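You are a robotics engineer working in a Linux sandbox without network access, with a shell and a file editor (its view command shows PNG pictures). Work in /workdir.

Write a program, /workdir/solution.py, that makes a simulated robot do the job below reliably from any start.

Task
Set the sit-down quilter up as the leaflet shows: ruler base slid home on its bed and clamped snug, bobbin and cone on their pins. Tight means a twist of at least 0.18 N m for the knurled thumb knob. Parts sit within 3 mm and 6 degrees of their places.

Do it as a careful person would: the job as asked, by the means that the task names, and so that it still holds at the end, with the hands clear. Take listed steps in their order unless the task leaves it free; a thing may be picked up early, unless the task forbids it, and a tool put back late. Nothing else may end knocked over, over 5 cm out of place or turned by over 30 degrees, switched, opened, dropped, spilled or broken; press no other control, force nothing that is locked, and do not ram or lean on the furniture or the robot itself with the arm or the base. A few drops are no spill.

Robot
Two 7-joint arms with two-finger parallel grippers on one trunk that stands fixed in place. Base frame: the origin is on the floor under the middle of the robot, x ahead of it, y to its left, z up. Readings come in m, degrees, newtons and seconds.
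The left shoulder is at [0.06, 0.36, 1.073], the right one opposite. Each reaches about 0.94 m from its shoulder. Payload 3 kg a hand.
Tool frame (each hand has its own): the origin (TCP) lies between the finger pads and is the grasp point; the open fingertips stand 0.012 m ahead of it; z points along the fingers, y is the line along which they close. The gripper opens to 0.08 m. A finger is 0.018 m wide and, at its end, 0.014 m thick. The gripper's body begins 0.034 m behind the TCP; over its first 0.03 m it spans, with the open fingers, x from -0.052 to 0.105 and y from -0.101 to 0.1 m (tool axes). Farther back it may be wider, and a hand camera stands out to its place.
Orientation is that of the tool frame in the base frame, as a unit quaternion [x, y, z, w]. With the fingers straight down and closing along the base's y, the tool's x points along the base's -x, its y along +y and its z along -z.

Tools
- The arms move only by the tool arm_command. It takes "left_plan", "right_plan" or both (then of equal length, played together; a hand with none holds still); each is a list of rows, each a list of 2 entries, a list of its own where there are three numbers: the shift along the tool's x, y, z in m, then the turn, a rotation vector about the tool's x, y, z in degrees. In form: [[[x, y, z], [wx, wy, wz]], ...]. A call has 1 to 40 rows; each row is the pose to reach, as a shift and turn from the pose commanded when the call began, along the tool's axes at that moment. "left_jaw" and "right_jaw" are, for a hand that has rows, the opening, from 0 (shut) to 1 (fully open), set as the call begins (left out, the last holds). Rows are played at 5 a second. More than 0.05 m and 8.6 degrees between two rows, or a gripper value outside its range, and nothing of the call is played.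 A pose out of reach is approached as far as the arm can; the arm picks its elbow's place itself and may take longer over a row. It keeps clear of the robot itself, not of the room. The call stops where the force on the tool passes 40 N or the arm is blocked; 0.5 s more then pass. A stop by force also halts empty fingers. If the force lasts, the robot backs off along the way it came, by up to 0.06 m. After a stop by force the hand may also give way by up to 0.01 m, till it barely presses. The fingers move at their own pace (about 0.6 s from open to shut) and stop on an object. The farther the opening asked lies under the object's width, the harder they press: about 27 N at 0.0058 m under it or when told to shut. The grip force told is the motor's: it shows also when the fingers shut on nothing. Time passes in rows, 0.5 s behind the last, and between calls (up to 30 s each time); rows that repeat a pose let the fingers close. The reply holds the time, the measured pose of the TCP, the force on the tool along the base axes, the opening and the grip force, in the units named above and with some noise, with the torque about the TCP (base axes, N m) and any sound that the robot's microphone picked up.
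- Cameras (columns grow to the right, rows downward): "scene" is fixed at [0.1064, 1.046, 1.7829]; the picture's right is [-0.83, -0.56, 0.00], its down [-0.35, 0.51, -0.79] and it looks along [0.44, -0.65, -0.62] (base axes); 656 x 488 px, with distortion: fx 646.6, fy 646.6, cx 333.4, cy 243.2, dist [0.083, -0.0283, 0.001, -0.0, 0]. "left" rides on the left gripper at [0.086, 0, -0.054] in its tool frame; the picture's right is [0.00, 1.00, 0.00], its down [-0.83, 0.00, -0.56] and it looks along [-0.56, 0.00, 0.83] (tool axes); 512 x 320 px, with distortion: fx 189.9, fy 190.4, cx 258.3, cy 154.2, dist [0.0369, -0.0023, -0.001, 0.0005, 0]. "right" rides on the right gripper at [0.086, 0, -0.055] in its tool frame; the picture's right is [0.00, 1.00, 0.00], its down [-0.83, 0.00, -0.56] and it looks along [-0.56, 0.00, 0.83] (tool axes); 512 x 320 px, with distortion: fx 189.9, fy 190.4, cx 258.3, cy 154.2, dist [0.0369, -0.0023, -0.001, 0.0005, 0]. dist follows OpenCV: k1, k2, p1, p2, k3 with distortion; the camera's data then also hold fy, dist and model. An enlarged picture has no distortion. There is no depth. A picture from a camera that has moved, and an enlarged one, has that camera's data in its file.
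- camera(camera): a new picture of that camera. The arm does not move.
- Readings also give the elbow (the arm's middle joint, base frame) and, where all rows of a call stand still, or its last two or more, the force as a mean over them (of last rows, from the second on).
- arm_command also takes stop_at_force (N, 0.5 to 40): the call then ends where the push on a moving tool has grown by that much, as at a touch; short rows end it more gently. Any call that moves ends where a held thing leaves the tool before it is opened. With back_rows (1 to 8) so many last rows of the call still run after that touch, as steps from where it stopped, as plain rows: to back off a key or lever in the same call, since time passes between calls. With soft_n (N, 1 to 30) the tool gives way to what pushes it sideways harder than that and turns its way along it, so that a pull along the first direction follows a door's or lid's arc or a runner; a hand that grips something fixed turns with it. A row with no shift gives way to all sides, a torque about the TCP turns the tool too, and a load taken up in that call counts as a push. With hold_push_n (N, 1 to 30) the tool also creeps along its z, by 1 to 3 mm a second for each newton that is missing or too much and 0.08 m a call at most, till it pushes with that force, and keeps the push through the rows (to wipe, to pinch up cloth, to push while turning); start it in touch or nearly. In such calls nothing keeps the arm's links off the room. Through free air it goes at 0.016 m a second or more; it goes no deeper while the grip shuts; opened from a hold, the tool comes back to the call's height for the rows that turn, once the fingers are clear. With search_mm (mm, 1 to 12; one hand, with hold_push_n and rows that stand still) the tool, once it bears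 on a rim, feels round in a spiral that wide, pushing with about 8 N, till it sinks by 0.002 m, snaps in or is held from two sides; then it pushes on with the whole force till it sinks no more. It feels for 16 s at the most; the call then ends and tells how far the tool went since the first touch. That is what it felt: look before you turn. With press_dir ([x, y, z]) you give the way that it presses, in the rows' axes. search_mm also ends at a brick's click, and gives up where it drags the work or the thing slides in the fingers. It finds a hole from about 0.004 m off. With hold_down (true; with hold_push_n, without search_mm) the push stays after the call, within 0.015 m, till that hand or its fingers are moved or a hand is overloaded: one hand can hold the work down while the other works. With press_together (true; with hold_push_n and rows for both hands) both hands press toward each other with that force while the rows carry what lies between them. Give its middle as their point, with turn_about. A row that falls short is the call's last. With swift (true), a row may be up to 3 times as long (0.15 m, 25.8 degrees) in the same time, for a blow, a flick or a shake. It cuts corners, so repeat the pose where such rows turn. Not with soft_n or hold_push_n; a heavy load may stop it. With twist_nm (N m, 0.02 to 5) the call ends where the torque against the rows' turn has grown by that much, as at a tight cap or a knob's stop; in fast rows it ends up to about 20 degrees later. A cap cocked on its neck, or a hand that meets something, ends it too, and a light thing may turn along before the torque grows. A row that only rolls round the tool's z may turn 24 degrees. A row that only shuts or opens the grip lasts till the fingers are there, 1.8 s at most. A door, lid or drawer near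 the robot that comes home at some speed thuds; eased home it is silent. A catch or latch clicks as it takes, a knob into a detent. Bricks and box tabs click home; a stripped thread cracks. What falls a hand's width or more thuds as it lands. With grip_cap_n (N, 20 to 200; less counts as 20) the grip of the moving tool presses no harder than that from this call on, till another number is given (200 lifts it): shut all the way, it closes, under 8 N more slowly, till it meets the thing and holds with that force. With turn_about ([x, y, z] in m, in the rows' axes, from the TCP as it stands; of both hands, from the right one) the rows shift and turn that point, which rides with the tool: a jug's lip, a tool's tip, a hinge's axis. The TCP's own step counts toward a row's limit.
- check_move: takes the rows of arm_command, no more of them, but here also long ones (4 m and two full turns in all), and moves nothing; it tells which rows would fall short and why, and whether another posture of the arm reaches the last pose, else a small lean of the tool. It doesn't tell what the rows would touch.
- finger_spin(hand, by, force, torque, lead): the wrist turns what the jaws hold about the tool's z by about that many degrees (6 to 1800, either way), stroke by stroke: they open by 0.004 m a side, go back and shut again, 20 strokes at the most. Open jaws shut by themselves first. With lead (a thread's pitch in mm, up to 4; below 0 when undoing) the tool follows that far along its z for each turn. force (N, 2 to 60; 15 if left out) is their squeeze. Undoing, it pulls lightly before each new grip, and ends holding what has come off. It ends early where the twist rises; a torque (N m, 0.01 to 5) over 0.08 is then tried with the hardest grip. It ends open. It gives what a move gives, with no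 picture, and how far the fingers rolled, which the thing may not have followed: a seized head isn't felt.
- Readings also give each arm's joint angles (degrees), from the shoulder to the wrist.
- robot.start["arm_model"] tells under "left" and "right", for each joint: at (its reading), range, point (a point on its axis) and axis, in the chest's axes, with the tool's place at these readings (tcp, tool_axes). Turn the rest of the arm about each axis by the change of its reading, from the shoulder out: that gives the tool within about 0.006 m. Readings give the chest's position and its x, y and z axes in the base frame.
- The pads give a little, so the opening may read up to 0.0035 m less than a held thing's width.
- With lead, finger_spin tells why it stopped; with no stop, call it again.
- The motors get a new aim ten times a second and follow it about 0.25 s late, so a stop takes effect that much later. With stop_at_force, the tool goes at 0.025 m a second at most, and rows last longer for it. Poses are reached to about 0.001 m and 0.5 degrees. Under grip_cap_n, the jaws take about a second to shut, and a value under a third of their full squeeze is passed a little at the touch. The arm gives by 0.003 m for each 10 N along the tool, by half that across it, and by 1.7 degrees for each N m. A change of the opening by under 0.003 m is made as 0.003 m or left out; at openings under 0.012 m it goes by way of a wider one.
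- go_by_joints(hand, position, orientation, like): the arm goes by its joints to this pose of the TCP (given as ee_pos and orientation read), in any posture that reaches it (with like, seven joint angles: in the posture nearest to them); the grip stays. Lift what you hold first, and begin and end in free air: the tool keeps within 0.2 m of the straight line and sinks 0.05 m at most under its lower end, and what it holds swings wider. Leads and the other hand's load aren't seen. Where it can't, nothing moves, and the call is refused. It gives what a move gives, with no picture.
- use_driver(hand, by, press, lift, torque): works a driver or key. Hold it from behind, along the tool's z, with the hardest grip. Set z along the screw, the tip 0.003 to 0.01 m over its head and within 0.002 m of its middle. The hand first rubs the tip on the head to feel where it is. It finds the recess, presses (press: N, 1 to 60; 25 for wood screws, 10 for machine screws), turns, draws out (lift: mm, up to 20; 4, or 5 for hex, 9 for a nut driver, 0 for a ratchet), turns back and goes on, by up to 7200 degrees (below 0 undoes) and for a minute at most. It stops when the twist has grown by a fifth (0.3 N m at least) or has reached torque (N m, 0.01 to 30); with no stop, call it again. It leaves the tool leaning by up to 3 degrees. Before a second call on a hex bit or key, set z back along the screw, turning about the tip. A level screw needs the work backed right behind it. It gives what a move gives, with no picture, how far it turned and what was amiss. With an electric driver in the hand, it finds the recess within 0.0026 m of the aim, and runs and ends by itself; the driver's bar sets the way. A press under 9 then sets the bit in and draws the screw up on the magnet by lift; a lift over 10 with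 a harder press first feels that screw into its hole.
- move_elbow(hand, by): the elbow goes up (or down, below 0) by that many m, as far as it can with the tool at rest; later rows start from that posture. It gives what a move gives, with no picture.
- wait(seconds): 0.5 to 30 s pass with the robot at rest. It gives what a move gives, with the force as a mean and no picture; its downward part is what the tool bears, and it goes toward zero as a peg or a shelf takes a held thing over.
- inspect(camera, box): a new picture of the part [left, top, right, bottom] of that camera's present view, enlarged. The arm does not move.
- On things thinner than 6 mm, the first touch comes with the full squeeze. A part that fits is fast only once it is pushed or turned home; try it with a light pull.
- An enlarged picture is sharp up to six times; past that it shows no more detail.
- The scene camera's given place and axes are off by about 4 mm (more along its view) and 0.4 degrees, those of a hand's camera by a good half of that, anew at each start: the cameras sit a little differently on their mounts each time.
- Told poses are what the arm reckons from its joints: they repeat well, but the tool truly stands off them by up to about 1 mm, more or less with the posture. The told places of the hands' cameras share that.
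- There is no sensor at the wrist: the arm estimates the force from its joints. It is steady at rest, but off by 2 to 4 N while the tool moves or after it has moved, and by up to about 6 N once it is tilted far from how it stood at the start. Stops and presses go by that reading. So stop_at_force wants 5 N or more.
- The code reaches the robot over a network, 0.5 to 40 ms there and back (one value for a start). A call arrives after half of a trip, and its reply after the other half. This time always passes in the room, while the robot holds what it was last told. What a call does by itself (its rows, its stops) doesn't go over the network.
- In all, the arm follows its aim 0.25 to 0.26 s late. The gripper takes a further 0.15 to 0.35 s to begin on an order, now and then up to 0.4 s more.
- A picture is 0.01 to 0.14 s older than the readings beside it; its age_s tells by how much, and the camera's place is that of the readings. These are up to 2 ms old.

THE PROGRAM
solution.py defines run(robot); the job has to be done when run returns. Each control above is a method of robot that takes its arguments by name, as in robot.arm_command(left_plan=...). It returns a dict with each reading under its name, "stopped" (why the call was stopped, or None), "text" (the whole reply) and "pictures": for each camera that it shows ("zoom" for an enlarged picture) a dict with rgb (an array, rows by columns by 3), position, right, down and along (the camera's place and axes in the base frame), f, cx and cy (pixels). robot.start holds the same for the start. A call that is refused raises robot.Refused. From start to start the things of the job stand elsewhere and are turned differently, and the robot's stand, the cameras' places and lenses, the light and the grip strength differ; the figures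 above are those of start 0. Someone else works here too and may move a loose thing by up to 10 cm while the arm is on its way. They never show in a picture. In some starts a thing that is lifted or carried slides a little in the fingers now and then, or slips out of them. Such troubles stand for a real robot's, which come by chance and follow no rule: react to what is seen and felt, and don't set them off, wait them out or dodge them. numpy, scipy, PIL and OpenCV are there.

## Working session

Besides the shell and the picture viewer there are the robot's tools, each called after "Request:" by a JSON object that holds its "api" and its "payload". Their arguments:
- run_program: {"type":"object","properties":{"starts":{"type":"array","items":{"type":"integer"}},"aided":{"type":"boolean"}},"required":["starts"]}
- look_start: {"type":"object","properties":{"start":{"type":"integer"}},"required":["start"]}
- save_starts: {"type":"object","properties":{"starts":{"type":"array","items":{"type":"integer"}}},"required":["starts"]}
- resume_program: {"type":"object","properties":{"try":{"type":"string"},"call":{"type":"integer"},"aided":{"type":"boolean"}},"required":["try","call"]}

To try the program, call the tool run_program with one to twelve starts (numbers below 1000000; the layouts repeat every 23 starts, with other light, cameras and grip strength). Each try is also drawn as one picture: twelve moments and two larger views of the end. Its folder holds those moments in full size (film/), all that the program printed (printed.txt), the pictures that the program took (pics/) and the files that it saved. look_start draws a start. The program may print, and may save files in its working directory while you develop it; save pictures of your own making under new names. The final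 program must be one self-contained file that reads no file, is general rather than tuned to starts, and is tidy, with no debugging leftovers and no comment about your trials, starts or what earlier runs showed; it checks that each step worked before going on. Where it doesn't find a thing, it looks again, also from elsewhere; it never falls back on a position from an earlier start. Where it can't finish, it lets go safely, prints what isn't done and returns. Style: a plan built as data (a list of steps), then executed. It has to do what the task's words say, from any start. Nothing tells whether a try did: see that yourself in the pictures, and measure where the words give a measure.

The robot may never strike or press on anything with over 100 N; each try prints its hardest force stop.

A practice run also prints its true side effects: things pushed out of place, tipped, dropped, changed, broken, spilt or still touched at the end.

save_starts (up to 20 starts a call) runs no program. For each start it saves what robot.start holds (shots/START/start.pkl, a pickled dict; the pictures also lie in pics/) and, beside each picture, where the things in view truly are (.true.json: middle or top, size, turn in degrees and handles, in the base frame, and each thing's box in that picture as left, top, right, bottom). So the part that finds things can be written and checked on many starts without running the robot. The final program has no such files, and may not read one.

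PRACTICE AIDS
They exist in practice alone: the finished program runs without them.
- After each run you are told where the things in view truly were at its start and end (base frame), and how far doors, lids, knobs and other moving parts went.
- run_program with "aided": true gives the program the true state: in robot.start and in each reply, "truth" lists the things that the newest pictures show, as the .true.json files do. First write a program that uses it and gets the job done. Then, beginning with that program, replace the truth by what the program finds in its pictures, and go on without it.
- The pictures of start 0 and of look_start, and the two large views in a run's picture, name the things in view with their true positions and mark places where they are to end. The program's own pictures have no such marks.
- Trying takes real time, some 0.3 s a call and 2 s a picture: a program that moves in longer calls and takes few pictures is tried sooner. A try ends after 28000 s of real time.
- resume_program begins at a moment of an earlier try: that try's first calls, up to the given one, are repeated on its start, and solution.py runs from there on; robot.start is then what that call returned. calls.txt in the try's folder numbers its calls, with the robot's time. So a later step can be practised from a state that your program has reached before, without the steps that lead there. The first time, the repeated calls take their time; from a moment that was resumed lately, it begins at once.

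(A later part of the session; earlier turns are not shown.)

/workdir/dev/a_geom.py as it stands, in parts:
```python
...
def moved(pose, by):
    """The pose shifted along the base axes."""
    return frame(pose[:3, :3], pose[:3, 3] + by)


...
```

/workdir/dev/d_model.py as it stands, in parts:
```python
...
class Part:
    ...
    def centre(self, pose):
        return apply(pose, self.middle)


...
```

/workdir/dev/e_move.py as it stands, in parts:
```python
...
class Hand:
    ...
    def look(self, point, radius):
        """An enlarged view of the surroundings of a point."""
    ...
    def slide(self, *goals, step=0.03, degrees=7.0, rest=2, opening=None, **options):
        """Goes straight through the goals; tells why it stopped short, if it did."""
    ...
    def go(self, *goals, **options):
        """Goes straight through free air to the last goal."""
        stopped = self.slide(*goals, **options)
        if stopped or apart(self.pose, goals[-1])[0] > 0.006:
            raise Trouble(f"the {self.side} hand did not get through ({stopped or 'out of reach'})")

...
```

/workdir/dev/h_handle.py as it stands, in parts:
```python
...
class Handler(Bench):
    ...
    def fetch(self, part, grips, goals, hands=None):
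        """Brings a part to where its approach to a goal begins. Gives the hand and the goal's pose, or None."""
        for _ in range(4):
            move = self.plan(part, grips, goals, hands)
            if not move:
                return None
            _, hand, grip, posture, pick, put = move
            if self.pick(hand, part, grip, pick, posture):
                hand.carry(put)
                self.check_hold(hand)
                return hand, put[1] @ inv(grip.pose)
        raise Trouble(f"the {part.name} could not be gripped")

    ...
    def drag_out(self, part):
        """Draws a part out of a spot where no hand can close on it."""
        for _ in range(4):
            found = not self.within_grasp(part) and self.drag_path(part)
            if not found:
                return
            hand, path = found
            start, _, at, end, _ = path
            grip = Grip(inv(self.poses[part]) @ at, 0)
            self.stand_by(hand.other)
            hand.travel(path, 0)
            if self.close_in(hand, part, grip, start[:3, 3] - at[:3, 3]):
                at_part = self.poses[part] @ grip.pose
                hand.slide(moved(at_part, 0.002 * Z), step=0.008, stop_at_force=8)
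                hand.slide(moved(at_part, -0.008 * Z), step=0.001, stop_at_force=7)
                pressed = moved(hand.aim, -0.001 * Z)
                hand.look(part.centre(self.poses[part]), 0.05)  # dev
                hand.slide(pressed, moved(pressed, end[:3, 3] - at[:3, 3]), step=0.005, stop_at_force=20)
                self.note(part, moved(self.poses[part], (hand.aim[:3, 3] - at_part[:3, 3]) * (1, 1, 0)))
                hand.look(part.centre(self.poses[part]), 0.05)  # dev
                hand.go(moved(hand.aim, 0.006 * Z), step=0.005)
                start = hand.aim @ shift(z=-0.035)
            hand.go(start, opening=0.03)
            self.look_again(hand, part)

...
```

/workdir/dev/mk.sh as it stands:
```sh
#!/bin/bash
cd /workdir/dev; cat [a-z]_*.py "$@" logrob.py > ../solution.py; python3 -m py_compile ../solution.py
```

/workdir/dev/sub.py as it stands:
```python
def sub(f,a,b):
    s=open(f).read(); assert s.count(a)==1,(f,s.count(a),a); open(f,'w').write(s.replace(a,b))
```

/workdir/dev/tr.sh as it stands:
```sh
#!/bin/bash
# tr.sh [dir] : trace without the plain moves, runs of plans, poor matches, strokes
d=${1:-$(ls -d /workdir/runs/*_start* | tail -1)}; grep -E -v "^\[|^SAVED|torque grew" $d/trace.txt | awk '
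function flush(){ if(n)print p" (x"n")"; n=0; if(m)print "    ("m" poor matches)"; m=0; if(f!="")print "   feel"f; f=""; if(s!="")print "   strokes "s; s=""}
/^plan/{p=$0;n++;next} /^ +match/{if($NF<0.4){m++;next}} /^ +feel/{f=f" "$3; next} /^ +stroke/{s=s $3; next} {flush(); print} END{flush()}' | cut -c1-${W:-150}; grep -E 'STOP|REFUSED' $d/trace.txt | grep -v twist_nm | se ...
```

Request:
{"api": "run_program", "payload": {"starts": [8,3]}}

```text
start 8: the program ran to its end; ended at 197 s after 127 calls; force stops 0; side effects: none; picture: runs/045_start8/film.png
truly, at the start (base frame, m): slotted ruler base middle [0.84, 0.322, 0.783], turned 98.0 degrees; clamp jaw middle [0.736, 0.057, 0.761], turned -113.0 degrees; thrust washer middle [0.71, -0.005, 0.758], turned -113.0 degrees; brass bobbin middle [0.787, -0.15, 0.745], turned -37.0 degrees; quilting thread cone middle [0.787, -0.46, 0.79], turned -38.0 degrees; knurled thumb knob middle [0.689, -0.053, 0.772], turned -113.0 degrees
truly, at the end (base frame, m): slotted ruler base middle [0.84, 0.322, 0.783], turned 98.0 degrees; clamp jaw middle [0.736, 0.055, 0.761], turned 90.0 degrees; thrust washer middle [0.71, -0.005, 0.758], turned -113.0 degrees; brass bobbin middle [0.701, -0.414, 0.745], turned -14.0 degrees; quilting thread cone middle [0.787, -0.46, 0.79], turned -38.0 degrees; knurled thumb knob middle [0.663, -0.122, 0.754], turned -60.0 degrees; small ribbed board middle [0.714, 0.006, 0.75], turned -113.0 degrees; leaflet middle [1.071, 0.285, 0.873], turned -90.0 degrees
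cpu 78 The quilter is set up.

start 3: the program ran to its end; ended at 307 s after 193 calls; force stops 0; side effects: none; picture: runs/045_start3/film.png
truly, at the start (base frame, m): slotted ruler base middle [0.764, 0.395, 0.783], turned 86.0 degrees; clamp jaw middle [0.606, 0.16, 0.761], turned -72.0 degrees; thrust washer middle [0.626, 0.096, 0.758], turned -72.0 degrees; brass bobbin middle [0.854, 0.052, 0.745], turned 144.0 degrees; quilting thread cone middle [0.616, -0.08, 0.79], turned -76.0 degrees; knurled thumb knob middle [0.642, 0.046, 0.772], turned -72.0 degrees
truly, at the end (base frame, m): slotted ruler base middle [0.764, 0.395, 0.783], turned 86.0 degrees; clamp jaw middle [0.606, 0.16, 0.761], turned -72.0 degrees; thrust washer middle [0.626, 0.096, 0.758], turned -72.0 degrees; brass bobbin middle [0.56, 0.028, 0.745], turned -159.0 degrees; quilting thread cone middle [0.616, -0.383, 0.79], turned -77.0 degrees; knurled thumb knob middle [0.564, -0.051, 0.754], turned -56.0 degrees; small ribbed board middle [0.622, 0.107, 0.75], turned -72.0 degrees; black plug middle [0.608, -0.558, 0.747], turned 90.0 degrees; black plug middle [0.608, -0.642, 0.747], turned 90.0 degrees
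cpu 198 The quilter is set up.
```

```bash
cd /workdir/dev && ./tr.sh ../runs/045_start8 | head -60; echo ------; ./tr.sh ../runs/045_start3 | head -80; grep -A16 '^drag' ../runs/045_start3/trace.txt | cut -c1-200 | head -60
```

```text
STEP find the machine and its parts
  leaflet 0.94 [0.0938 0.2283] 0
    match parts board [0.729 0.061 0.767] 0.74 0.96
    match parts board [0.729 0.061 0.767] 0.74 0.92
    match clamp jaw [0.733 0.053 0.751] 0.74 0.81
    match clamp jaw [0.733 0.053 0.751] 0.748 1.0
    match clamp jaw [0.733 0.053 0.751] 0.756 0.96
    match clamp jaw [0.733 0.053 0.751] 0.74 0.58
    match clamp jaw [0.733 0.053 0.751] 0.748 0.87
    match clamp jaw [0.733 0.053 0.751] 0.756 0.93
    (1 poor matches)
    match ruler base [0.799 0.356 0.752] 0.74 0.83
    match ruler base [0.799 0.356 0.752] 0.74 0.83
    match cone [ 0.776 -0.452  0.794] 0.74 0.81
    (4 poor matches)
    match washer [ 0.713 -0.007  0.748] 0.74 0.67
    match washer [ 0.713 -0.007  0.748] 0.748 0.71
    match washer [ 0.713 -0.007  0.748] 0.756 0.76
    match washer [ 0.713 -0.007  0.748] 0.74 0.63
    match washer [ 0.713 -0.007  0.748] 0.748 0.68
    match washer [ 0.713 -0.007  0.748] 0.756 0.72
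    match knob [ 0.689 -0.054  0.768] 0.74 0.78
    match knob [ 0.689 -0.054  0.768] 0.748 0.67
    match knob [ 0.689 -0.054  0.768] 0.74 0.73
    match knob [ 0.689 -0.054  0.768] 0.748 0.73
    match bobbin [ 0.781 -0.14   0.751] 0.74 0.96
    match bobbin [ 0.781 -0.14   0.751] 0.74 0.93
STEP clear the way
plan knob right 2.16 1 [[0.81, -0.47, -0.34], [-0.12, 0.32, -0.94]] (x7)
park knob [-0.19 -0.11  0.01] 2.16
plan knob right 2.89 6 [[0.84, -0.22, -0.5], [-0.28, 0.47, -0.84]] (x5)
park knob [-0.2  -0.49  0.  ] 2.89
plan knob right 1.64 2 [[0.47, 0.81, -0.34], [-0.28, -0.2, -0.94]] (x5)
park knob [-0.22 -0.18  0.  ] 1.64
plan knob right 1.64 2 [[0.47, 0.81, -0.34], [-0.28, -0.2, -0.94]] (x1)
  close knob 0.58 0.88 [-0.0015  0.0026  0.    ]
  close knob 0.62 0.9 [-0.     -0.0002  0.    ]
  hold knob 0.43 [0.1 0.  0.1] [-0. -0. -0.] 0.68 [1.1 0.1 1.5] [0.  3.5 0.1]
  hold knob 0.66 [ 0.  -0.1  0.1] [-0.  0. -0.] 0.79 [ 0.8 -0.1 -0.2] [-0.   0.9 -0.1]
drag bobbin right 0.93 [ 0.01  0.04 -0.  ] [[-0.69, -0.72, 0.0], [0.53, -0.52, -0.67]]
  close bobbin 0.59 0.99 [0.001  0.0028 0.    ]
  close bobbin 0.58 0.99 [ 0.0002 -0.0003  0.    ]
       ["stopped in row 8 (right hand): the force on the tool changed by as much as was asked; the commanded pose now lies on the row's line, as far a
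    (2 poor matches)
    match bobbin [ 0.797 -0.136  0.751] 0.74 0.84
plan bobbin right 1.48 1 [[0.25, -0.07, -0.97], [0.26, -0.0, -0.97]] (x2)
    (1 poor matches)
park bobbin [-0.18 -0.47  0.  ] 1.48
plan bobbin right 1.48 1 [[0.25, -0.07, -0.97], [0.26, -0.0, -0.97]] (x1)
  close bobbin 0.8 1.0 [-0.  0. -0.]
  close bobbin 0.69 1.0 [-0.0002  0.0001 -0.    ]
  hold bobbin 0.84 [-0.3  0.  -0.3] [-0. -0.  0.] 0.97 [-0.4  0.1 -0.3] [ 0.1 -0.  -0. ]
  hold bobbin 0.53 [0.  0.1 0. ] [ 0.  0. -0.] 0.98 [-0.4  0.1  0.6] [ 0.1  0.7 -0. ]
plan clamp jaw left 2.53 3 [[-0.0, 0.0, -1.0], [-0.0, -0.0, -1.0]] (x2)
park clamp jaw [-0.15 -0.    0.02] 2.53
plan clamp jaw left 2.53 3 [[-0.0, 0.0, -1.0], [-0.0, -0.0, -1.0]] (x1)
  close clamp jaw 0.82 1.0 [ 0.0011  0.0015 -0.0001]
  close clamp jaw 0.89 1.0 [ 0.0001  0.0001 -0.0001]
  hold clamp jaw 0.76 [0.  0.1 0.1] [-0. -0.  0.] 0.99 [-0.4  0.   0.9] [ 0.1 -0.1  0.1]
  hold clamp jaw 0.92 [0.2 0.1 0.2] [-0.  -0.   0.1] 0.99 [0.5 0.1 0.3] [-0.2  0.   0.2]
------
STEP find the machine and its parts
  leaflet 0.78 [0.1735 0.2076] -7
    match parts board [0.597 0.151 0.767] 0.74 0.92
    match parts board [0.597 0.151 0.767] 0.74 0.93
    match clamp jaw [0.601 0.163 0.751] 0.74 0.72
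    match clamp jaw [0.601 0.163 0.751] 0.748 0.93
    match clamp jaw [0.601 0.163 0.751] 0.756 0.92
    match clamp jaw [0.601 0.163 0.751] 0.74 0.71
    match clamp jaw [0.601 0.163 0.751] 0.748 0.95
    match clamp jaw [0.601 0.163 0.751] 0.756 0.94
    (1 poor matches)
    match ruler base [0.699 0.407 0.752] 0.74 0.78
    match cone [ 0.615 -0.069  0.794] 0.74 0.99
    match cone [ 0.615 -0.069  0.794] 0.74 0.78
    match washer [0.629 0.099 0.748] 0.74 0.79
    match washer [0.629 0.099 0.748] 0.748 0.84
    match washer [0.629 0.099 0.748] 0.756 0.88
    match washer [0.629 0.099 0.748] 0.74 0.72
    match washer [0.629 0.099 0.748] 0.748 0.76
    match washer [0.629 0.099 0.748] 0.756 0.74
    match knob [0.641 0.043 0.768] 0.74 0.8
    match knob [0.641 0.043 0.768] 0.748 0.83
    match knob [0.641 0.043 0.768] 0.74 0.85
    match knob [0.641 0.043 0.768] 0.748 0.82
    (39 poor matches)
    match bobbin [0.852 0.057 0.751] 0.74 1.0
STEP clear the way
plan cone right 0.96 6 [[0.0, 0.0, -1.0], [0.0, 0.0, -1.0]] (x2)
park cone [-0.16 -0.49  0.  ] 0.96
plan cone right 0.96 6 [[0.0, 0.0, -1.0], [0.0, 0.0, -1.0]] (x1)
  close cone 0.89 0.88 [ 0.0008  0.0021 -0.    ]
  close cone 0.86 0.84 [ 0.     -0.0002  0.    ]
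  hold cone 0.93 [0.1 0.4 0. ] [-0.2  0.1 -0. ] 0.94 [0.  0.5 0.1] [-0.2  0.3 -0. ]
  hold cone 0.91 [-0.2 -0.3 -0. ] [ 0.2 -0.1  0. ] 0.91 [-0.3 -0.4  0.4] [ 0.3 -0.7  0. ]
plan knob left 1.46 1 [[0.91, 0.24, -0.34], [-0.28, -0.19, -0.94]] (x9)
park knob [-0.22 -0.16  0.  ] 1.46
plan knob left 1.46 1 [[0.91, 0.24, -0.34], [-0.28, -0.19, -0.94]] (x1)
  close knob 0.66 0.94 [-0.0011 -0.0018  0.    ]
  close knob 0.67 0.94 [0.0001 0.0005 0.    ]
  hold knob 0.54 [0.1 0.  0.1] [-0. -0.  0.] 0.55 [0.9 0.1 1.3] [-0.   3.2  0. ]
  hold knob 0.73 [-0.  -0.  -0.1] [-0.  0. -0.] 0.75 [ 0.5  0.  -0.4] [-0.   0.5 -0. ]
drag bobbin left 0.3 [0.   0.08 0.  ] [[-0.98, -0.17, -0.12], [0.21, -0.82, -0.53]]
  close bobbin 0.98 1.0 [-0.0011  0.0009  0.    ]
  close bobbin 0.91 1.0 [ 0. -0.  0.]
       ["stopped in row 5 (left hand): the force on the tool changed by as much as was asked; the commanded pose now lies on the row's line, as far al
    (2 poor matches)
    match bobbin [0.853 0.069 0.751] 0.74 1.0
    (1 poor matches)
drag bobbin left 0.4 [0.01 0.04 0.  ] [[-0.98, -0.17, 0.0], [0.15, -0.84, -0.53]]
  close bobbin 0.9 1.0 [ 0.0001 -0.0001  0.    ]
  close bobbin 0.89 1.0 [ 0. -0.  0.]
       ["stopped in row 8 (left hand): the force on the tool changed by as much as was asked; the commanded pose now lies on the row's line, as far al
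    (2 poor matches)
    match bobbin [0.853 0.077 0.751] 0.74 0.97
    (1 poor matches)
drag bobbin left 0.42 [0.01 0.04 0.  ] [[-0.97, -0.24, 0.0], [0.21, -0.82, -0.53]]
  close bobbin 0.9 1.0 [ 0.     -0.0003  0.    ]
  close bobbin 0.93 1.0 [0.0001 0.0001 0.0001]
       ["stopped in row 6 (left hand): the force on the tool changed by as much as was asked; the commanded pose now lies on the row's line, as far al
    (2 poor matches)
    match bobbin [0.857 0.081 0.751] 0.74 0.99
    (1 poor matches)
drag bobbin left 0.46 [0.01 0.04 0.  ] [[-0.98, -0.17, -0.12], [0.21, -0.72, -0.66]]
  close bobbin 0.76 1.0 [-0.0003  0.      0.    ]
  close bobbin 0.67 1.0 [0.0003 0.0002 0.    ]
       ["stopped in row 8 (left hand): the force on the tool changed by as much as was asked; the commanded pose now lies on the row's line, as far al
    match bobbin [0.865 0.12  0.746] 0.74 0.79
plan bobbin left 3.6 5 [[0.18, -0.68, -0.71], [0.35, -0.62, -0.71]] (x2)
    (1 poor matches)
park bobbin [-0.12 -0.16  0.  ] 3.6
plan bobbin left 2.11 4 [[0.18, -0.68, -0.71], [0.68, -0.19, -0.71]] (x5)
park bobbin [-0.22 -0.08  0.  ] 2.11
plan bobbin left 2.63 2 [[0.18, -0.68, -0.71], [-0.01, -0.71, -0.71]] (x4)
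park bobbin [-0.16 -0.2   0.  ] 2.63
plan bobbin left 2.11 4 [[0.18, -0.68, -0.71], [0.68, -0.19, -0.71]] (x1)
  close bobbin 0.75 0.93 [0.0002 0.0001 0.    ]
  close bobbin 0.56 0.97 [0.0001 0.     0.0001]
  hold bobbin 0.54 [ 0.1 -0.2  0.2] [0. 0. 0.] 0.99 [ 1.6 -0.2 -0.5] [ 0.  -0.4 -0. ]
  hold bobbin 0.98 [-0.3  0.2 -0.4] [-0.  -0.1 -0. ] 0.97 [-0.2  0.3 -0.6] [-0.1 -0.3 -0. ]
       ["stopped in row 7 (left hand): the force on the tool changed by as much as was asked; the commanded pose now lies on the row's line, as far al
drag bobbin left 0.3 [0.   0.08 0.  ] [[-0.98, -0.17, -0.12], [0.21, -0.82, -0.53]]
[101] go_ l0 t164 [0.5623,-0.1261,0.8371] F[-3.0,3.4,-1.1] M[-0.3,-0.17,0.11] g0.027/0.1 q[3,65,53,78,-26,66,-60]  
[102] go_ l0 t165 [0.6388,-0.1561,1.0821] F[-1.1,0.2,-1.2] M[-0.16,-0.25,0.04] g0.027/0.1 q[11,44,45,68,-22,65,-23]  
[103] go_ l0 t167 [0.7321,-0.1877,1.1428] F[-3.6,-1.1,-1.4] M[-0.45,-0.34,0.21] g0.027/0.1 q[7,52,50,64,-5,32,-6]  
[104] go_ l0 t169 [0.8531,-0.0794,1.1762] F[-1.1,0.3,-1.4] M[-0.15,-0.35,-0.01] g0.027/0.1 q[2,61,57,60,12,0,9]  
[105] go_ l0 t170 [0.9814,0.4132,1.0466] F[-1.0,-0.1,-1.5] M[-0.07,-0.21,0.06] g0.027/0.0 q[-20,71,39,38,20,32,31]  
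[106] go_ l0 t173 [0.8608,0.1202,0.7842] F[-4.0,0.9,-1.4] M[-0.3,-0.39,0.26] g0.027/0.0 q[-8,81,37,51,32,43,69]  
[107] arm l3 t174 [0.8608,0.1202,0.7842] F[-3.88,1.03,-1.47] M[-0.31,-0.36,0.23] g0.0/15.5 q[-8,81,37,51,32,43,69] {'left_jaw': 0.0} 
  close bobbin 0.98 1.0 [-0.0011  0.0009  0.    ]
[109] arm l4 t176 [0.8601,0.0887,0.7749] F[-1.89,2.6,-1.32] M[-0.52,-0.11,0.05] g0.0/16.0 q[-4,84,37,46,31,42,70]  
  close bobbin 0.91 1.0 [ 0. -0.  0.]
[111] arm l6 t178 [0.8591,0.0622,0.7676] F[-0.89,6.36,-2.08] M[-0.62,-0.18,-0.14] g0.0/15.6 q[0,88,37,38,30,44,72] {'stop_at_force': 8} 
[112] arm l13 t179 [0.8596,0.0615,0.7662] F[-4.6,2.8,-1.3] M[-0.63,-0.27,0.24] g0.0/15.5 q[0,89,37,38,30,44,72] {'stop_at_force': 7} STOP stopped in row 5 (left hand): the force on the tool changed by
       ["stopped in row 5 (left hand): the force on the tool changed by as much as was asked; the commanded pose now lies on the row's line, as far along as the tool got"]
[114] arm l19 t183 [0.8602,0.1409,0.7662] F[-3.29,1.84,-1.96] M[-0.44,-0.36,0.26] g0.0/15.9 q[-10,83,36,50,32,44,67] {'stop_at_force': 20} 
[116] arm l4 t185 [0.8608,0.141,0.7719] F[-3.81,0.68,-0.98] M[-0.27,-0.26,0.2] g0.0/15.9 q[-10,82,36,51,32,44,67]  
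[117] arm l4 t187 [0.8527,0.1692,0.7903] F[-1.72,2.47,-2.25] M[-0.43,-0.5,0.15] g0.0301/0.1 q[-15,76,37,60,33,43,65] {'left_jaw': 0.375} 
--
drag bobbin left 0.4 [0.01 0.04 0.  ] [[-0.98, -0.17, 0.0], [0.15, -0.84, -0.53]]
[121] arm l4 t192 [0.8422,0.1241,0.7973] F[-1.74,0.95,-2.0] M[-0.28,-0.08,0.06] g0.0/15.2 q[-10,76,35,58,33,45,74] {'left_jaw': 0.0} 
  close bobbin 0.9 1.0 [ 0.0001 -0.0001  0.    ]
[123] arm l4 t193 [0.8464,0.0968,0.7796] F[-3.33,2.33,-1.91] M[-0.46,-0.22,0.22] g0.0/15.7 q[-6,80,34,51,33,46,76]  
  close bobbin 0.89 1.0 [ 0. -0.  0.]
[125] arm l6 t195 [0.8504,0.074,0.7668] F[-2.93,3.96,-0.12] M[-0.36,-0.23,0.18] g0.0/15.8 q[-1,86,34,41,31,48,78] {'stop_at_force': 8} 
[126] arm l13 t197 [0.8518,0.0747,0.7652] F[-3.6,1.8,-0.3] M[-0.28,-0.32,0.43] g0.0/15.5 q[-1,87,34,39,31,49,79] {'stop_at_force': 7} STOP stopped in row 8 (left hand): the force on the tool changed b
       ["stopped in row 8 (left hand): the force on the tool changed by as much as was asked; the commanded pose now lies on the row's line, as far along as the tool got"]
[128] arm l11 t200 [0.8618,0.1128,0.7634] F[-3.5,0.93,-2.65] M[-0.56,-0.39,0.33] g0.0/15.6 q[-1,91,33,31,30,54,80] {'stop_at_force': 20} 
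[130] arm l4 t201 [0.8615,0.1124,0.7697] F[-2.01,1.6,-1.98] M[-0.34,-0.38,0.06] g0.0/15.9 q[-2,88,33,35,30,53,79]  
[131] arm l4 t203 [0.8568,0.1418,0.7885] F[-2.65,1.44,-2.95] M[-0.49,-0.36,0.18] g0.0301/0.2 q[-9,80,33,49,32,50,76] {'left_jaw': 0.375} 
    match bobbin [0.864 0.106 0.746] 0.74 0.0
    match bobbin [0.864 0.106 0.746] 0.74 0.0
    match bobbin [0.853 0.077 0.751] 0.74 0.97
    match bobbin [0.853 0.077 0.751] 0.74 0.18
drag bobbin left 0.42 [0.01 0.04 0.  ] [[-0.97, -0.24, 0.0], [0.21, -0.82, -0.53]]
[135] arm l3 t209 [0.839,0.1314,0.7961] F[-2.78,1.96,-0.66] M[-0.3,-0.29,0.14] g0.0/15.8 q[-11,72,34,64,40,41,71] {'left_jaw': 0.0} 
  close bobbin 0.9 1.0 [ 0.     -0.0003  0.    ]
[137] arm l4 t211 [0.8459,0.1035,0.7791] F[-2.43,2.48,-0.65] M[-0.37,-0.21,0.3] g0.0/15.8 q[-7,78,33,56,39,41,73]  
  close bobbin 0.93 1.0 [0.0001 0.0001 0.0001]
[139] arm l6 t213 [0.851,0.0819,0.767] F[-2.54,2.04,-0.92] M[-0.42,-0.16,0.3] g0.0/16.1 q[-3,82,32,49,38,42,75] {'stop_at_force': 8} 
[140] arm l13 t214 [0.8518,0.0816,0.7649] F[-4.2,3.7,2.4] M[-0.31,-0.25,0.26] g0.0/15.7 q[-2,83,32,47,37,43,76] {'stop_at_force': 7} STOP stopped in row 6 (left hand): the force on the tool changed by
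       ["stopped in row 6 (left hand): the force on the tool changed by as much as was asked; the commanded pose now lies on the row's line, as far along as the tool got"]
[142] arm l11 t217 [0.8618,0.1203,0.7639] F[-2.22,0.36,-0.64] M[-0.16,-0.31,0.28] g0.0/15.4 q[-4,84,31,44,36,47,76] {'stop_at_force': 20} 
[144] arm l4 t219 [0.8619,0.1203,0.7697] F[-2.67,1.21,-2.55] M[-0.64,-0.31,0.08] g0.0/15.8 q[-5,83,31,46,37,46,75]  
[145] arm l4 t220 [0.8549,0.1493,0.7887] F[-2.12,0.34,-1.49] M[-0.1,-0.3,0.13] g0.0301/0.2 q[-10,76,32,56,38,45,72] {'left_jaw': 0.375} 
    match bobbin [0.864 0.113 0.746] 0.74 0.0
    match bobbin [0.864 0.113 0.746] 0.74 0.0
    match bobbin [0.857 0.081 0.751] 0.74 0.99
    match bobbin [0.857 0.081 0.751] 0.74 0.13
drag bobbin left 0.46 [0.01 0.04 0.  ] [[-0.98, -0.17, -0.12], [0.21, -0.72, -0.66]]
[149] arm l4 t227 [0.8478,0.1298,0.8067] F[-2.45,1.38,-1.36] M[-0.21,-0.37,0.28] g0.0/15.5 q[-6,69,28,64,34,38,72] {'left_jaw': 0.0} 
  close bobbin 0.76 1.0 [-0.0003  0.      0.    ]
[151] arm l4 t229 [0.854,0.1056,0.7848] F[-2.39,2.38,-1.59] M[-0.45,-0.23,0.26] g0.0/16.4 q[-2,75,27,56,33,39,74]  
  close bobbin 0.67 1.0 [0.0003 0.0002 0.    ]
[153] arm l6 t231 [0.8599,0.0866,0.7688] F[-2.22,2.88,-0.95] M[-0.42,-0.28,0.13] g0.0/15.5 q[2,80,26,46,32,41,77] {'stop_at_force': 8} 
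[154] arm l13 t233 [0.8608,0.0872,0.7672] F[-1.2,1.4,0.9] M[-0.22,-0.02,0.02] g0.0/15.3 q[2,81,26,45,32,41,77] {'stop_at_force': 7} STOP stopped in row 8 (left hand): the force on the tool changed by 
       ["stopped in row 8 (left hand): the force on the tool changed by as much as was asked; the commanded pose now lies on the row's line, as far along as the tool got"]
[156] arm l11 t236 [0.8717,0.1272,0.7666] F[-2.25,2.45,2.29] M[-0.41,-0.34,0.26] g0.0/15.2 q[0,83,25,42,31,45,76] {'stop_at_force': 20} 
[158] arm l4 t237 [0.8708,0.1253,0.7714] F[-2.88,0.93,-0.96] M[-0.25,-0.25,0.17] g0.0/16.0 q[-1,81,25,44,31,44,76]  
[159] arm l4 t238 [0.8633,0.15,0.7948] F[-2.3,1.4,-1.56] M[-0.14,-0.2,0.21] g0.0301/0.1 q[-5,74,26,56,33,42,73] {'left_jaw': 0.375} 
    match bobbin [0.865 0.12  0.746] 0.74 0.79
```

```bash
cd /workdir/dev && python3 - <<'E'
from sub import sub
sub('h_handle.py','pressed = moved(hand.aim, -0.001 * Z)','pressed = moved(hand.aim, -0.0025 * Z)')
sub('h_handle.py','''                hand.look(part.centre(self.poses[part]), 0.05)  # dev
                hand.slide(pressed''','''                hand.slide(pressed''')
sub('h_handle.py','''                hand.look(part.centre(self.poses[part]), 0.05)  # dev
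                hand.go(moved(hand.aim, 0.006 * Z), step=0.005)''','''                hand.go(moved(hand.aim, 0.008 * Z), step=0.005)''')
sub('h_handle.py','''        for _ in range(4):
            found = not self.within_grasp''','''        for _ in range(6):
            found = not self.within_grasp''')
E
./mk.sh x0.py
```

```text
(no output)
```

Request:
{"api": "run_program", "payload": {"starts": [0,2,10]}}

```text
start 0: the program ran to its end; ended at 1461 s after 876 calls; force stops 0; side effects: rb cone on the floor; picture: runs/046_start0/film.png
truly, at the start (base frame, m): slotted ruler base middle [0.759, 0.491, 0.783], turned 82.0 degrees; clamp jaw middle [0.649, 0.255, 0.761], turned -62.0 degrees; thrust washer middle [0.68, 0.195, 0.758], turned -62.0 degrees; brass bobbin middle [0.618, 0.018, 0.745], turned -83.0 degrees; quilting thread cone middle [0.682, -0.239, 0.79], turned 164.0 degrees; knurled thumb knob middle [0.704, 0.149, 0.772], turned -62.0 degrees
truly, at the end (base frame, m): slotted ruler base middle [0.842, 0.15, 0.842], turned -90.0 degrees; clamp jaw middle [0.784, 0.122, 0.836], turned -90.0 degrees; thrust washer middle [0.776, 0.12, 0.811], turned 90.0 degrees; brass bobbin middle [0.675, -0.06, 0.779], turned -84.0 degrees; quilting thread cone middle [0.607, 0.132, 0.02], turned -87.0 degrees; knurled thumb knob middle [0.749, 0.12, 0.812], turned -90.0 degrees; black plug middle [0.658, -0.542, 0.747], turned 90.0 degrees; black plug middle [0.658, -0.458, 0.747], turned 90.0 degrees
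cpu 126 Stopped: the cone is not to be seen. Not done: put the cone on its pin; take the hands clear.

start 2: the program ran to its end; ended at 1261 s after 676 calls; force stops 0; side effects: none; picture: runs/046_start2/film.png
truly, at the start (base frame, m): slotted ruler base middle [0.698, 0.376, 0.783], turned 108.0 degrees; clamp jaw middle [0.616, 0.066, 0.761], turned -92.0 degrees; thrust washer middle [0.613, -0.001, 0.758], turned -92.0 degrees; brass bobbin middle [0.722, 0.202, 0.745], turned 143.0 degrees; quilting thread cone middle [0.809, -0.448, 0.79], turned 24.0 degrees; knurled thumb knob middle [0.611, -0.052, 0.772], turned -92.0 degrees
truly, at the end (base frame, m): slotted ruler base middle [0.792, 0.049, 0.842], turned -90.0 degrees; clamp jaw middle [0.734, 0.019, 0.836], turned -90.0 degrees; thrust washer middle [0.726, 0.018, 0.811], turned 90.0 degrees; brass bobbin middle [0.626, -0.16, 0.779], turned 142.0 degrees; quilting thread cone middle [0.63, -0.244, 0.812], turned 24.0 degrees; knurled thumb knob middle [0.699, 0.018, 0.812], turned -90.0 degrees; black plug middle [0.608, -0.558, 0.747], turned 90.0 degrees; black plug middle [0.608, -0.642, 0.747], turned 90.0 degrees
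cpu 297 The quilter is set up.

start 10: the program ran to its end; ended at 1391 s after 937 calls; force stops 0; side effects: none; picture: runs/046_start10/film.png
truly, at the start (base frame, m): slotted ruler base middle [0.675, 0.417, 0.783], turned 116.0 degrees; clamp jaw middle [0.668, 0.215, 0.761], turned -88.0 degrees; thrust washer middle [0.67, 0.148, 0.758], turned -88.0 degrees; brass bobbin middle [0.859, -0.22, 0.745], turned -133.0 degrees; quilting thread cone middle [0.688, -0.04, 0.79], turned 42.0 degrees; knurled thumb knob middle [0.672, 0.096, 0.772], turned -88.0 degrees
truly, at the end (base frame, m): slotted ruler base middle [0.793, 0.101, 0.842], turned -90.0 degrees; clamp jaw middle [0.73, 0.073, 0.836], turned -90.0 degrees; thrust washer middle [0.722, 0.071, 0.811], turned 90.0 degrees; brass bobbin middle [0.858, -0.263, 0.745], turned -132.0 degrees; quilting thread cone middle [0.681, -0.332, 0.79], turned 38.0 degrees; knurled thumb knob middle [0.559, 0.078, 0.754], turned -125.0 degrees; black plug middle [0.608, -0.508, 0.747], turned 90.0 degrees; black plug middle [0.608, -0.592, 0.747], turned 90.0 degrees; yellow plug middle [0.606, -0.658, 0.747], turned 90.0 degrees
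cpu 243 Stopped: the left hand did not get through (out of reach). Not done: put the knob on the stud; tighten the knob; set the clamp jaw straight; put the bobbin on its pin; put the cone on its pin; take th
```

```bash
cd /workdir/dev; ./tr.sh ../runs/046_start0 | grep -v "match " | awk '/STEP clear/{p=1} p' | head -110
```

```text
STEP clear the way
plan knob left 1.44 1 [[0.91, 0.24, -0.34], [-0.28, 0.2, -0.94]] (x14)
park knob [-0.22 -0.1  -0.  ] 1.44
plan knob left 1.44 1 [[0.91, 0.24, -0.34], [-0.28, 0.2, -0.94]] (x1)
  close knob 0.7 0.91 [0.     0.0005 0.    ]
  close knob 0.67 0.92 [0.     0.0002 0.    ]
  hold knob 0.69 [0. 0. 0.] [0. 0. 0.] 0.67 [0.3 0.  1.2] [0.  2.5 0. ]
  hold knob 0.42 [-0.   0.1 -0.1] [ 0. -0.  0.] 0.76 [-0.6  0.2 -0.2] [ 0.  -0.5  0.2]
plan washer left 0.98 6 [[0.3, -0.17, -0.94], [0.94, -0.0, -0.34]] (x3)
STEP put the ruler base on the bed
plan ruler base left 0.43 1 [[-0.0, -0.0, -1.0], [-0.0, -0.0, -1.0]] (x1)
  close ruler base 0.88 0.73 [-0.0008  0.0016 -0.    ]
  close ruler base 0.85 0.76 [ 0.0001 -0.0001 -0.0001]
  needle 1.0 [-0.861   2.5171 -0.    ]
  plate 0.94 [-1.847  -3.0594 -0.4068] [ 0.0058  0.2752 -0.0734] [ -1.0714 149.8516 142.7709]
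STEP slide the ruler base home
       ["stopped in row 9 (left hand): the force on the tool changed by as much as was asked; the commanded pose now lies on the row's line, as far al
  plate 0.95 [ 0.0174 -0.8632 -0.    ] [ 0.     -0.     -0.2831] [  0.0174 -35.4632 140.    ]
STEP put the clamp jaw on its rods
plan clamp jaw left 0.67 2 [[-0.15, -0.08, -0.98], [0.98, -0.0, -0.17]] (x1)
  close clamp jaw 0.97 1.0 [-0.0006  0.0016 -0.0001]
  close clamp jaw 0.96 1.0 [-0.0002 -0.0001 -0.0001]
       ['stopped in row 8 (left hand): the held thing left the tool; the commanded pose is now the measured one']
TROUBLE the left hand did not get through (stopped in row 8 (left hand): the held thing left the tool; the commanded pose is now the measured one)
plan clamp jaw left 1.1 4 [[-0.32, -0.13, -0.94], [0.94, -0.0, -0.34]] (x1)
    (6 poor matches)
  close clamp jaw 0.98 1.0 [-0.0008  0.001  -0.0001]
  close clamp jaw 0.96 1.0 [ 0.     -0.     -0.0001]
  hold clamp jaw 0.22 [-0. -0. -0.] [ 0.  0. -0.] 0.95 [-0.1 -0.   2.3] [ 0.  -5.2 -0.1]
  hold clamp jaw 0.73 [0.4 0.1 0.3] [-0.  -0.1  0. ] 0.94 [1.  0.1 0.1] [0.1 0.3 0.1]
  sight 2 0.86 [ 0.9  1.5 -0.1] [ 0.   -0.    0.12]
  hold clamp jaw 0.86 [-0.  -0.  -0.1] [ 0. -0. -0.] 0.94 [ 0.3  0.2 -0.6] [ 0.1 -0.1  0.1]
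   feel -0.4 -0.4 -0.8 0.2 -1.0 -1.3 -0.2 -0.7 0.0 0.2 -0.7 0.5 0.8 0.3 -0.8 -0.6 -1.3 -1.1 -1.1
  confirm clamp jaw 1.0 0.95 [-0.5 -0.1 -0.3] [-0.8 -0.7 -0.4]
STEP put the washer on the stud
plan washer left 0.72 4 [[0.45, 0.12, -0.88], [0.88, 0.12, -0.45]] (x1)
  close washer 0.94 0.98 [ 0.0003  0.0017 -0.    ]
  close washer 0.86 0.97 [ 0.0001  0.0002 -0.0001]
  hold washer 0.87 [-0.1 -0.  -0.1] [ 0.  0. -0.] 0.91 [-0.3  0.   0.1] [ 0. -0. -0.]
  hold washer 0.92 [0.2 0.  0.2] [ 0.  0. -0.] 0.93 [-0.2  0.1  0.6] [ 0.1 -0.1 -0. ]
  sight 2 0.94 [ 0.2 -0.3 -0. ] [ 0.   -0.   -0.06]
  hold washer 0.93 [ 0.  -0.   0.1] [ 0. -0. -0.] 0.96 [-0.3 -0.1  0.4] [ 0.1 -0.1 -0. ]
   feel 1.2 -0.2 -0.2 -0.5 -0.6 -0.1 1.0 0.7
  confirm washer 0.82 0.96 [-0.9 -0.3 -0.3] [ 0.2 -1.8 -0.1]
STEP put the knob on the stud
plan knob left 0.56 1 [[0.56, -0.39, -0.73], [0.68, -0.0, -0.73]] (x1)
  close knob 0.69 0.79 [ 0.0007 -0.0006  0.    ]
  close knob 0.63 0.82 [0.0002 0.0005 0.0001]
  hold knob 0.75 [0.1 0.  0. ] [ 0.  0. -0.] 0.84 [ 1.2 -0.  -0.1] [0.  3.8 0. ]
  hold knob 0.61 [ 0.  -0.1  0. ] [ 0.  0. -0.] 0.84 [ 0.9  0.  -0.5] [-0.   3.7  0. ]
  sight 2 0.96 [0.1 0.3 0.4] [ 0.   -0.    0.06]
  hold knob 0.80 [ 0.1 -0.1  0.1] [ 0.  0. -0.] 0.81 [ 0.4 -0.2  0.2] [ 0.1  1.3 -0.1]
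   feel 4.0 0.2 0.5 1.0 0.4 0.4 -0.2 0.7 0.1 0.7
  confirm knob 0.83 0.87 [ 0.  -0.2  0.9] [-0.2 -1.   0.3]
STEP tighten the knob
   strokes 000000000000000000000000000000000000000000012345
  confirm knob 0.88 0.82 [-0.7  0.3  1.8] [-0.2  3.  -0. ]
STEP set the clamp jaw straight
  jaw 0.9 [ 3.4391 -1.884  -0.4114] [-0.3028 -0.6003 -5.3108]
   strokes 012340120120012345
  confirm knob 0.87 0.85 [-0.8  0.6  1.8] [-0.1  3.3  0.2]
  jaw 0.71 [ 0.7848  1.562  -0.5791] [-4.3581 -0.6745 -0.1567]
STEP put the bobbin on its pin
plan bobbin right 0.37 1 [[0.0, 0.0, -1.0], [-0.0, -0.0, -1.0]] (x1)
  close bobbin 0.98 1.0 [-0.0003  0.0014  0.    ]
  close bobbin 0.97 1.0 [ 0.  0. -0.]
  hold bobbin 0.62 [ 0.  -0.1  0.1] [-0.  0.  0.] 1.00 [-0.2 -0.2  0.3] [0.1 1.2 0. ]
  hold bobbin 0.98 [-0.2 -0.1 -0.2] [ 0. -0. -0.] 0.97 [ 1.4 -0.1 -0.9] [ 0.  -1.5  0. ]
  sight 1 0.8 [ 0.5 -0.   0.5] [-0. -0.  0.]
  hold bobbin 0.97 [-0.1  0.1 -0.1] [-0. -0. -0.] 0.97 [ 1.5  0.2 -0.8] [-0.  -1.6 -0. ]
   lowered [ 0.2407 -0.4019  0.4794]
  confirm bobbin 0.82 1.0 [-0.1  0.2  0.5] [0.4 0.9 0.1]
STEP put the cone on its pin
plan cone right 0.37 6 [[0.0, -0.0, -1.0], [-0.0, -0.0, -1.0]] (x1)
  close cone 0.91 0.92 [ 0.0004  0.0003 -0.    ]
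  close cone 0.9 0.86 [ 0.  0. -0.]
  hold cone 0.91 [-0.   0.1 -0. ] [-0. -0.  0.] 0.92 [ 0.3  0.2 -0.4] [-0.  -0.3 -0. ]
  hold cone 0.89 [0.2 0.  0. ] [ 0.   0.1 -0. ] 0.93 [0.3 0.  0. ] [ 0.1 -0.  -0. ]
       ['stopped in row 4 (right hand): the held thing left the tool; the commanded pose is now the measured one']
TROUBLE the right hand did not get through (stopped in row 4 (right hand): the held thing left the tool; the commanded pose is now the measured one)
       ['heard: thud, thud']
    (94 poor matches)
TROUBLE the cone is not to be seen
    (96 poor matches)
TROUBLE the cone is not to be seen
    (100 poor matches)
TROUBLE the cone is not to be seen
Stopped: the cone is not to be seen. Not done: put the cone on its pin; take the hands clear.
[133] arm l10 t218 [0.8288,0.2724,0.8853] F[-0.1,1.5,-0.8]  in row 9 (left hand): the force on the tool changed by as much as was asked; the commanded pose now lies on th
[157] arm l8 t257 [0.6438,0.2519,0.8111] F[0.74,0.37,-0.14]  in row 8 (left hand): the held thing left the tool; the commanded pose is now the measured one
[644] arm r5 t1273 [0.6368,-0.1212,0.9524] F[1.1,0.9,-1.5]  in row 4 (right hand): the held thing left the tool; the commanded pose is now the measured one
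```

```bash
cd /workdir/dev && grep -E '^\[(62[0-9]|63[0-9]|64[0-9])\]|heard' ../runs/046_start0/trace.txt | cut -c1-170; grep -E '^\[(15[0-9])\]' ../runs/046_start0/trace.txt | cut -c1-170
```

```text
[620] go_ r0 t1244 [0.6147,-0.0597,0.8565] F[1.9,1.1,-0.8] M[-0.2,0.18,0.05] g0.0363/0.1 q[54,34,-27,108,20,43,91]  
[621] go_ r0 t1246 [0.6565,-0.0828,1.0312] F[0.8,2.3,-0.8] M[-0.29,0.08,-0.02] g0.0363/0.0 q[21,16,0,108,29,48,56]  
[622] go_ r0 t1247 [0.65,-0.1302,1.2394] F[1.5,-0.1,-0.4] M[-0.02,0.32,0.22] g0.0363/0.0 q[-3,-2,18,106,36,53,22]  
[623] go_ r0 t1249 [0.6132,-0.1206,1.3224] F[2.3,-0.3,0.4] M[-0.21,0.28,0.17] g0.0363/0.0 q[-41,-19,51,106,42,57,-12]  
[624] go_ r0 t1251 [0.6496,-0.1119,1.1974] F[1.0,1.1,-0.2] M[-0.18,0.22,-0.04] g0.0363/0.1 q[-76,-36,81,105,49,61,-47]  
[625] go_ r0 t1252 [0.6817,-0.2402,0.9107] F[1.3,-0.1,1.6] M[-0.13,0.24,0.06] g0.0363/0.0 q[-111,-56,108,104,59,67,-83]  
[626] arm r3 t1253 [0.6816,-0.2401,0.9108] F[1.13,0.57,0.22] M[-0.23,0.19,0.19] g0.0323/0.1 q[-111,-56,108,104,59,67,-83] {'right_jaw': 0.408} 
[628] arm r4 t1255 [0.6819,-0.24,0.8719] F[0.35,0.5,-0.06] M[0.02,-0.1,0.03] g0.0323/0.0 q[-112,-58,112,104,62,64,-84]  
[630] arm r6 t1257 [0.6823,-0.2404,0.8406] F[1.07,1.55,-0.32] M[-0.18,0.11,-0.01] g0.0323/0.0 q[-114,-61,115,104,64,62,-85] {'stop_at_force': 12} 
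[631] arm r3 t1258 [0.6817,-0.2394,0.8408] F[0.41,0.42,-1.28] M[-0.09,0.06,0.01] g0.0323/0.0 q[-114,-61,115,104,64,62,-85]  
[632] arm r3 t1259 [0.6825,-0.2395,0.8404] F[0.65,0.33,-0.15] M[-0.14,0.01,0.11] g0.0323/0.2 q[-114,-61,115,104,64,62,-85]  
[633] arm r6 t1261 [0.6825,-0.2395,0.8404] F[0.56,0.0,0.09] M[-0.12,0.02,0.1] g0.0205/27.5 q[-114,-61,115,104,64,62,-85] {'right_jaw': 0.0} 
[634] arm r8 t1264 [0.6823,-0.2398,0.8802] F[1.01,0.99,-2.23] M[-0.15,0.16,-0.07] g0.0205/26.4 q[-112,-58,112,104,61,64,-83]  
[636] go_ r0 t1264 [0.6823,-0.2394,0.9355] F[-0.3,1.0,-2.8] M[-0.24,-0.02,-0.08] g0.0205/26.8 q[-110,-56,105,103,58,70,-82]  
[637] go_ r0 t1265 [0.6813,-0.1932,0.9346] F[0.7,0.0,-1.5] M[-0.08,0.09,-0.03] g0.0205/27.2 q[-107,-56,106,101,58,70,-78]  
[638] go_ r0 t1266 [0.6798,-0.1457,0.9346] F[1.1,1.1,-0.8] M[-0.05,0.06,0.11] g0.0205/26.7 q[-105,-57,107,98,58,71,-73]  
[639] arm r3 t1267 [0.6798,-0.1455,0.9367] F[-0.15,0.59,-1.87] M[-0.06,-0.11,0.04] g0.0205/27.0 q[-105,-57,107,98,58,71,-73]  
[641] arm r9 t1270 [0.6972,-0.1561,1.0571] F[0.3,0.22,-2.46] M[-0.07,0.02,-0.06] g0.0205/27.2 q[-108,-51,102,88,50,83,-69]  
[643] arm r9 t1272 [0.6793,-0.1456,0.937] F[0.52,1.15,-1.27] M[-0.23,0.03,0.05] g0.0205/26.9 q[-106,-56,108,98,57,70,-72]  
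[644] arm r5 t1273 [0.6368,-0.1212,0.9524] F[1.1,0.9,-1.5] M[-0.11,0.03,0.09] g0.0/19.4 q[-96,-54,103,105,56,70,-71]  STOP stopped in row 4 (right hand): the held thing l
[645] go_ r0 t1274 [0.6401,-0.1674,0.9908] F[0.5,1.1,0.0] M[-0.17,-0.06,-0.08] g0.0/19.1 q[-99,-54,98,103,54,80,-44]  
       ['heard: thud, thud']
[646] go_ r0 t1276 [0.6346,-0.2118,1.0332] F[0.8,1.2,-1.2] M[-0.08,-0.02,-0.1] g0.0/19.1 q[-102,-54,93,99,52,91,-18]  
[647] arm r3 t1278 [0.6347,-0.2117,1.0331] F[1.01,0.82,-0.94] M[-0.07,-0.03,-0.03] g0.0796/0.0 q[-102,-54,93,99,52,91,-18] {'right_jaw': 1.0} 
[150] go_ l0 t248 [0.6515,0.2545,0.8403] F[0.1,0.4,0.0] M[-0.14,0.17,0.32] g0.0796/0.1 q[-40,49,54,107,-40,57,-120]  
[151] arm l3 t249 [0.6515,0.2545,0.8402] F[0.23,0.42,-0.13] M[-0.13,0.18,0.3] g0.0627/0.0 q[-40,49,54,107,-40,57,-120] {'left_jaw': 0.787} 
[153] arm l4 t251 [0.645,0.2528,0.802] F[0.3,0.58,-0.04] M[-0.14,0.04,0.18] g0.0627/0.0 q[-38,52,51,107,-42,53,-118]  
[155] arm l6 t253 [0.6406,0.2505,0.7712] F[0.6,1.04,0.19] M[-0.08,0.04,0.15] g0.0627/0.1 q[-36,54,48,107,-44,51,-117] {'stop_at_force': 12} 
[156] arm l6 t255 [0.6406,0.2505,0.7712] F[0.76,0.76,0.46] M[-0.04,0.03,0.13] g0.0515/27.1 q[-36,54,48,107,-44,51,-117] {'left_jaw': 0.0} 
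[157] arm l8 t257 [0.6438,0.2519,0.8111] F[0.74,0.37,-0.14] M[-0.12,0.27,0.06] g0.0268/0.0 q[-38,50,52,108,-41,54,-119]  STOP stopped in row 8 (left hand): the held thing
[158] go_ l0 t259 [0.5831,0.2526,0.8414] F[0.9,-1.0,-1.1] M[0.25,-0.01,0.09] g0.0/12.9 q[-47,41,58,122,-38,50,-117]  
[159] go_ l0 t260 [0.6027,0.2618,0.8713] F[0.1,0.2,-1.3] M[0.0,0.15,0.27] g0.0/13.3 q[-41,36,53,117,-31,56,-83]  
```

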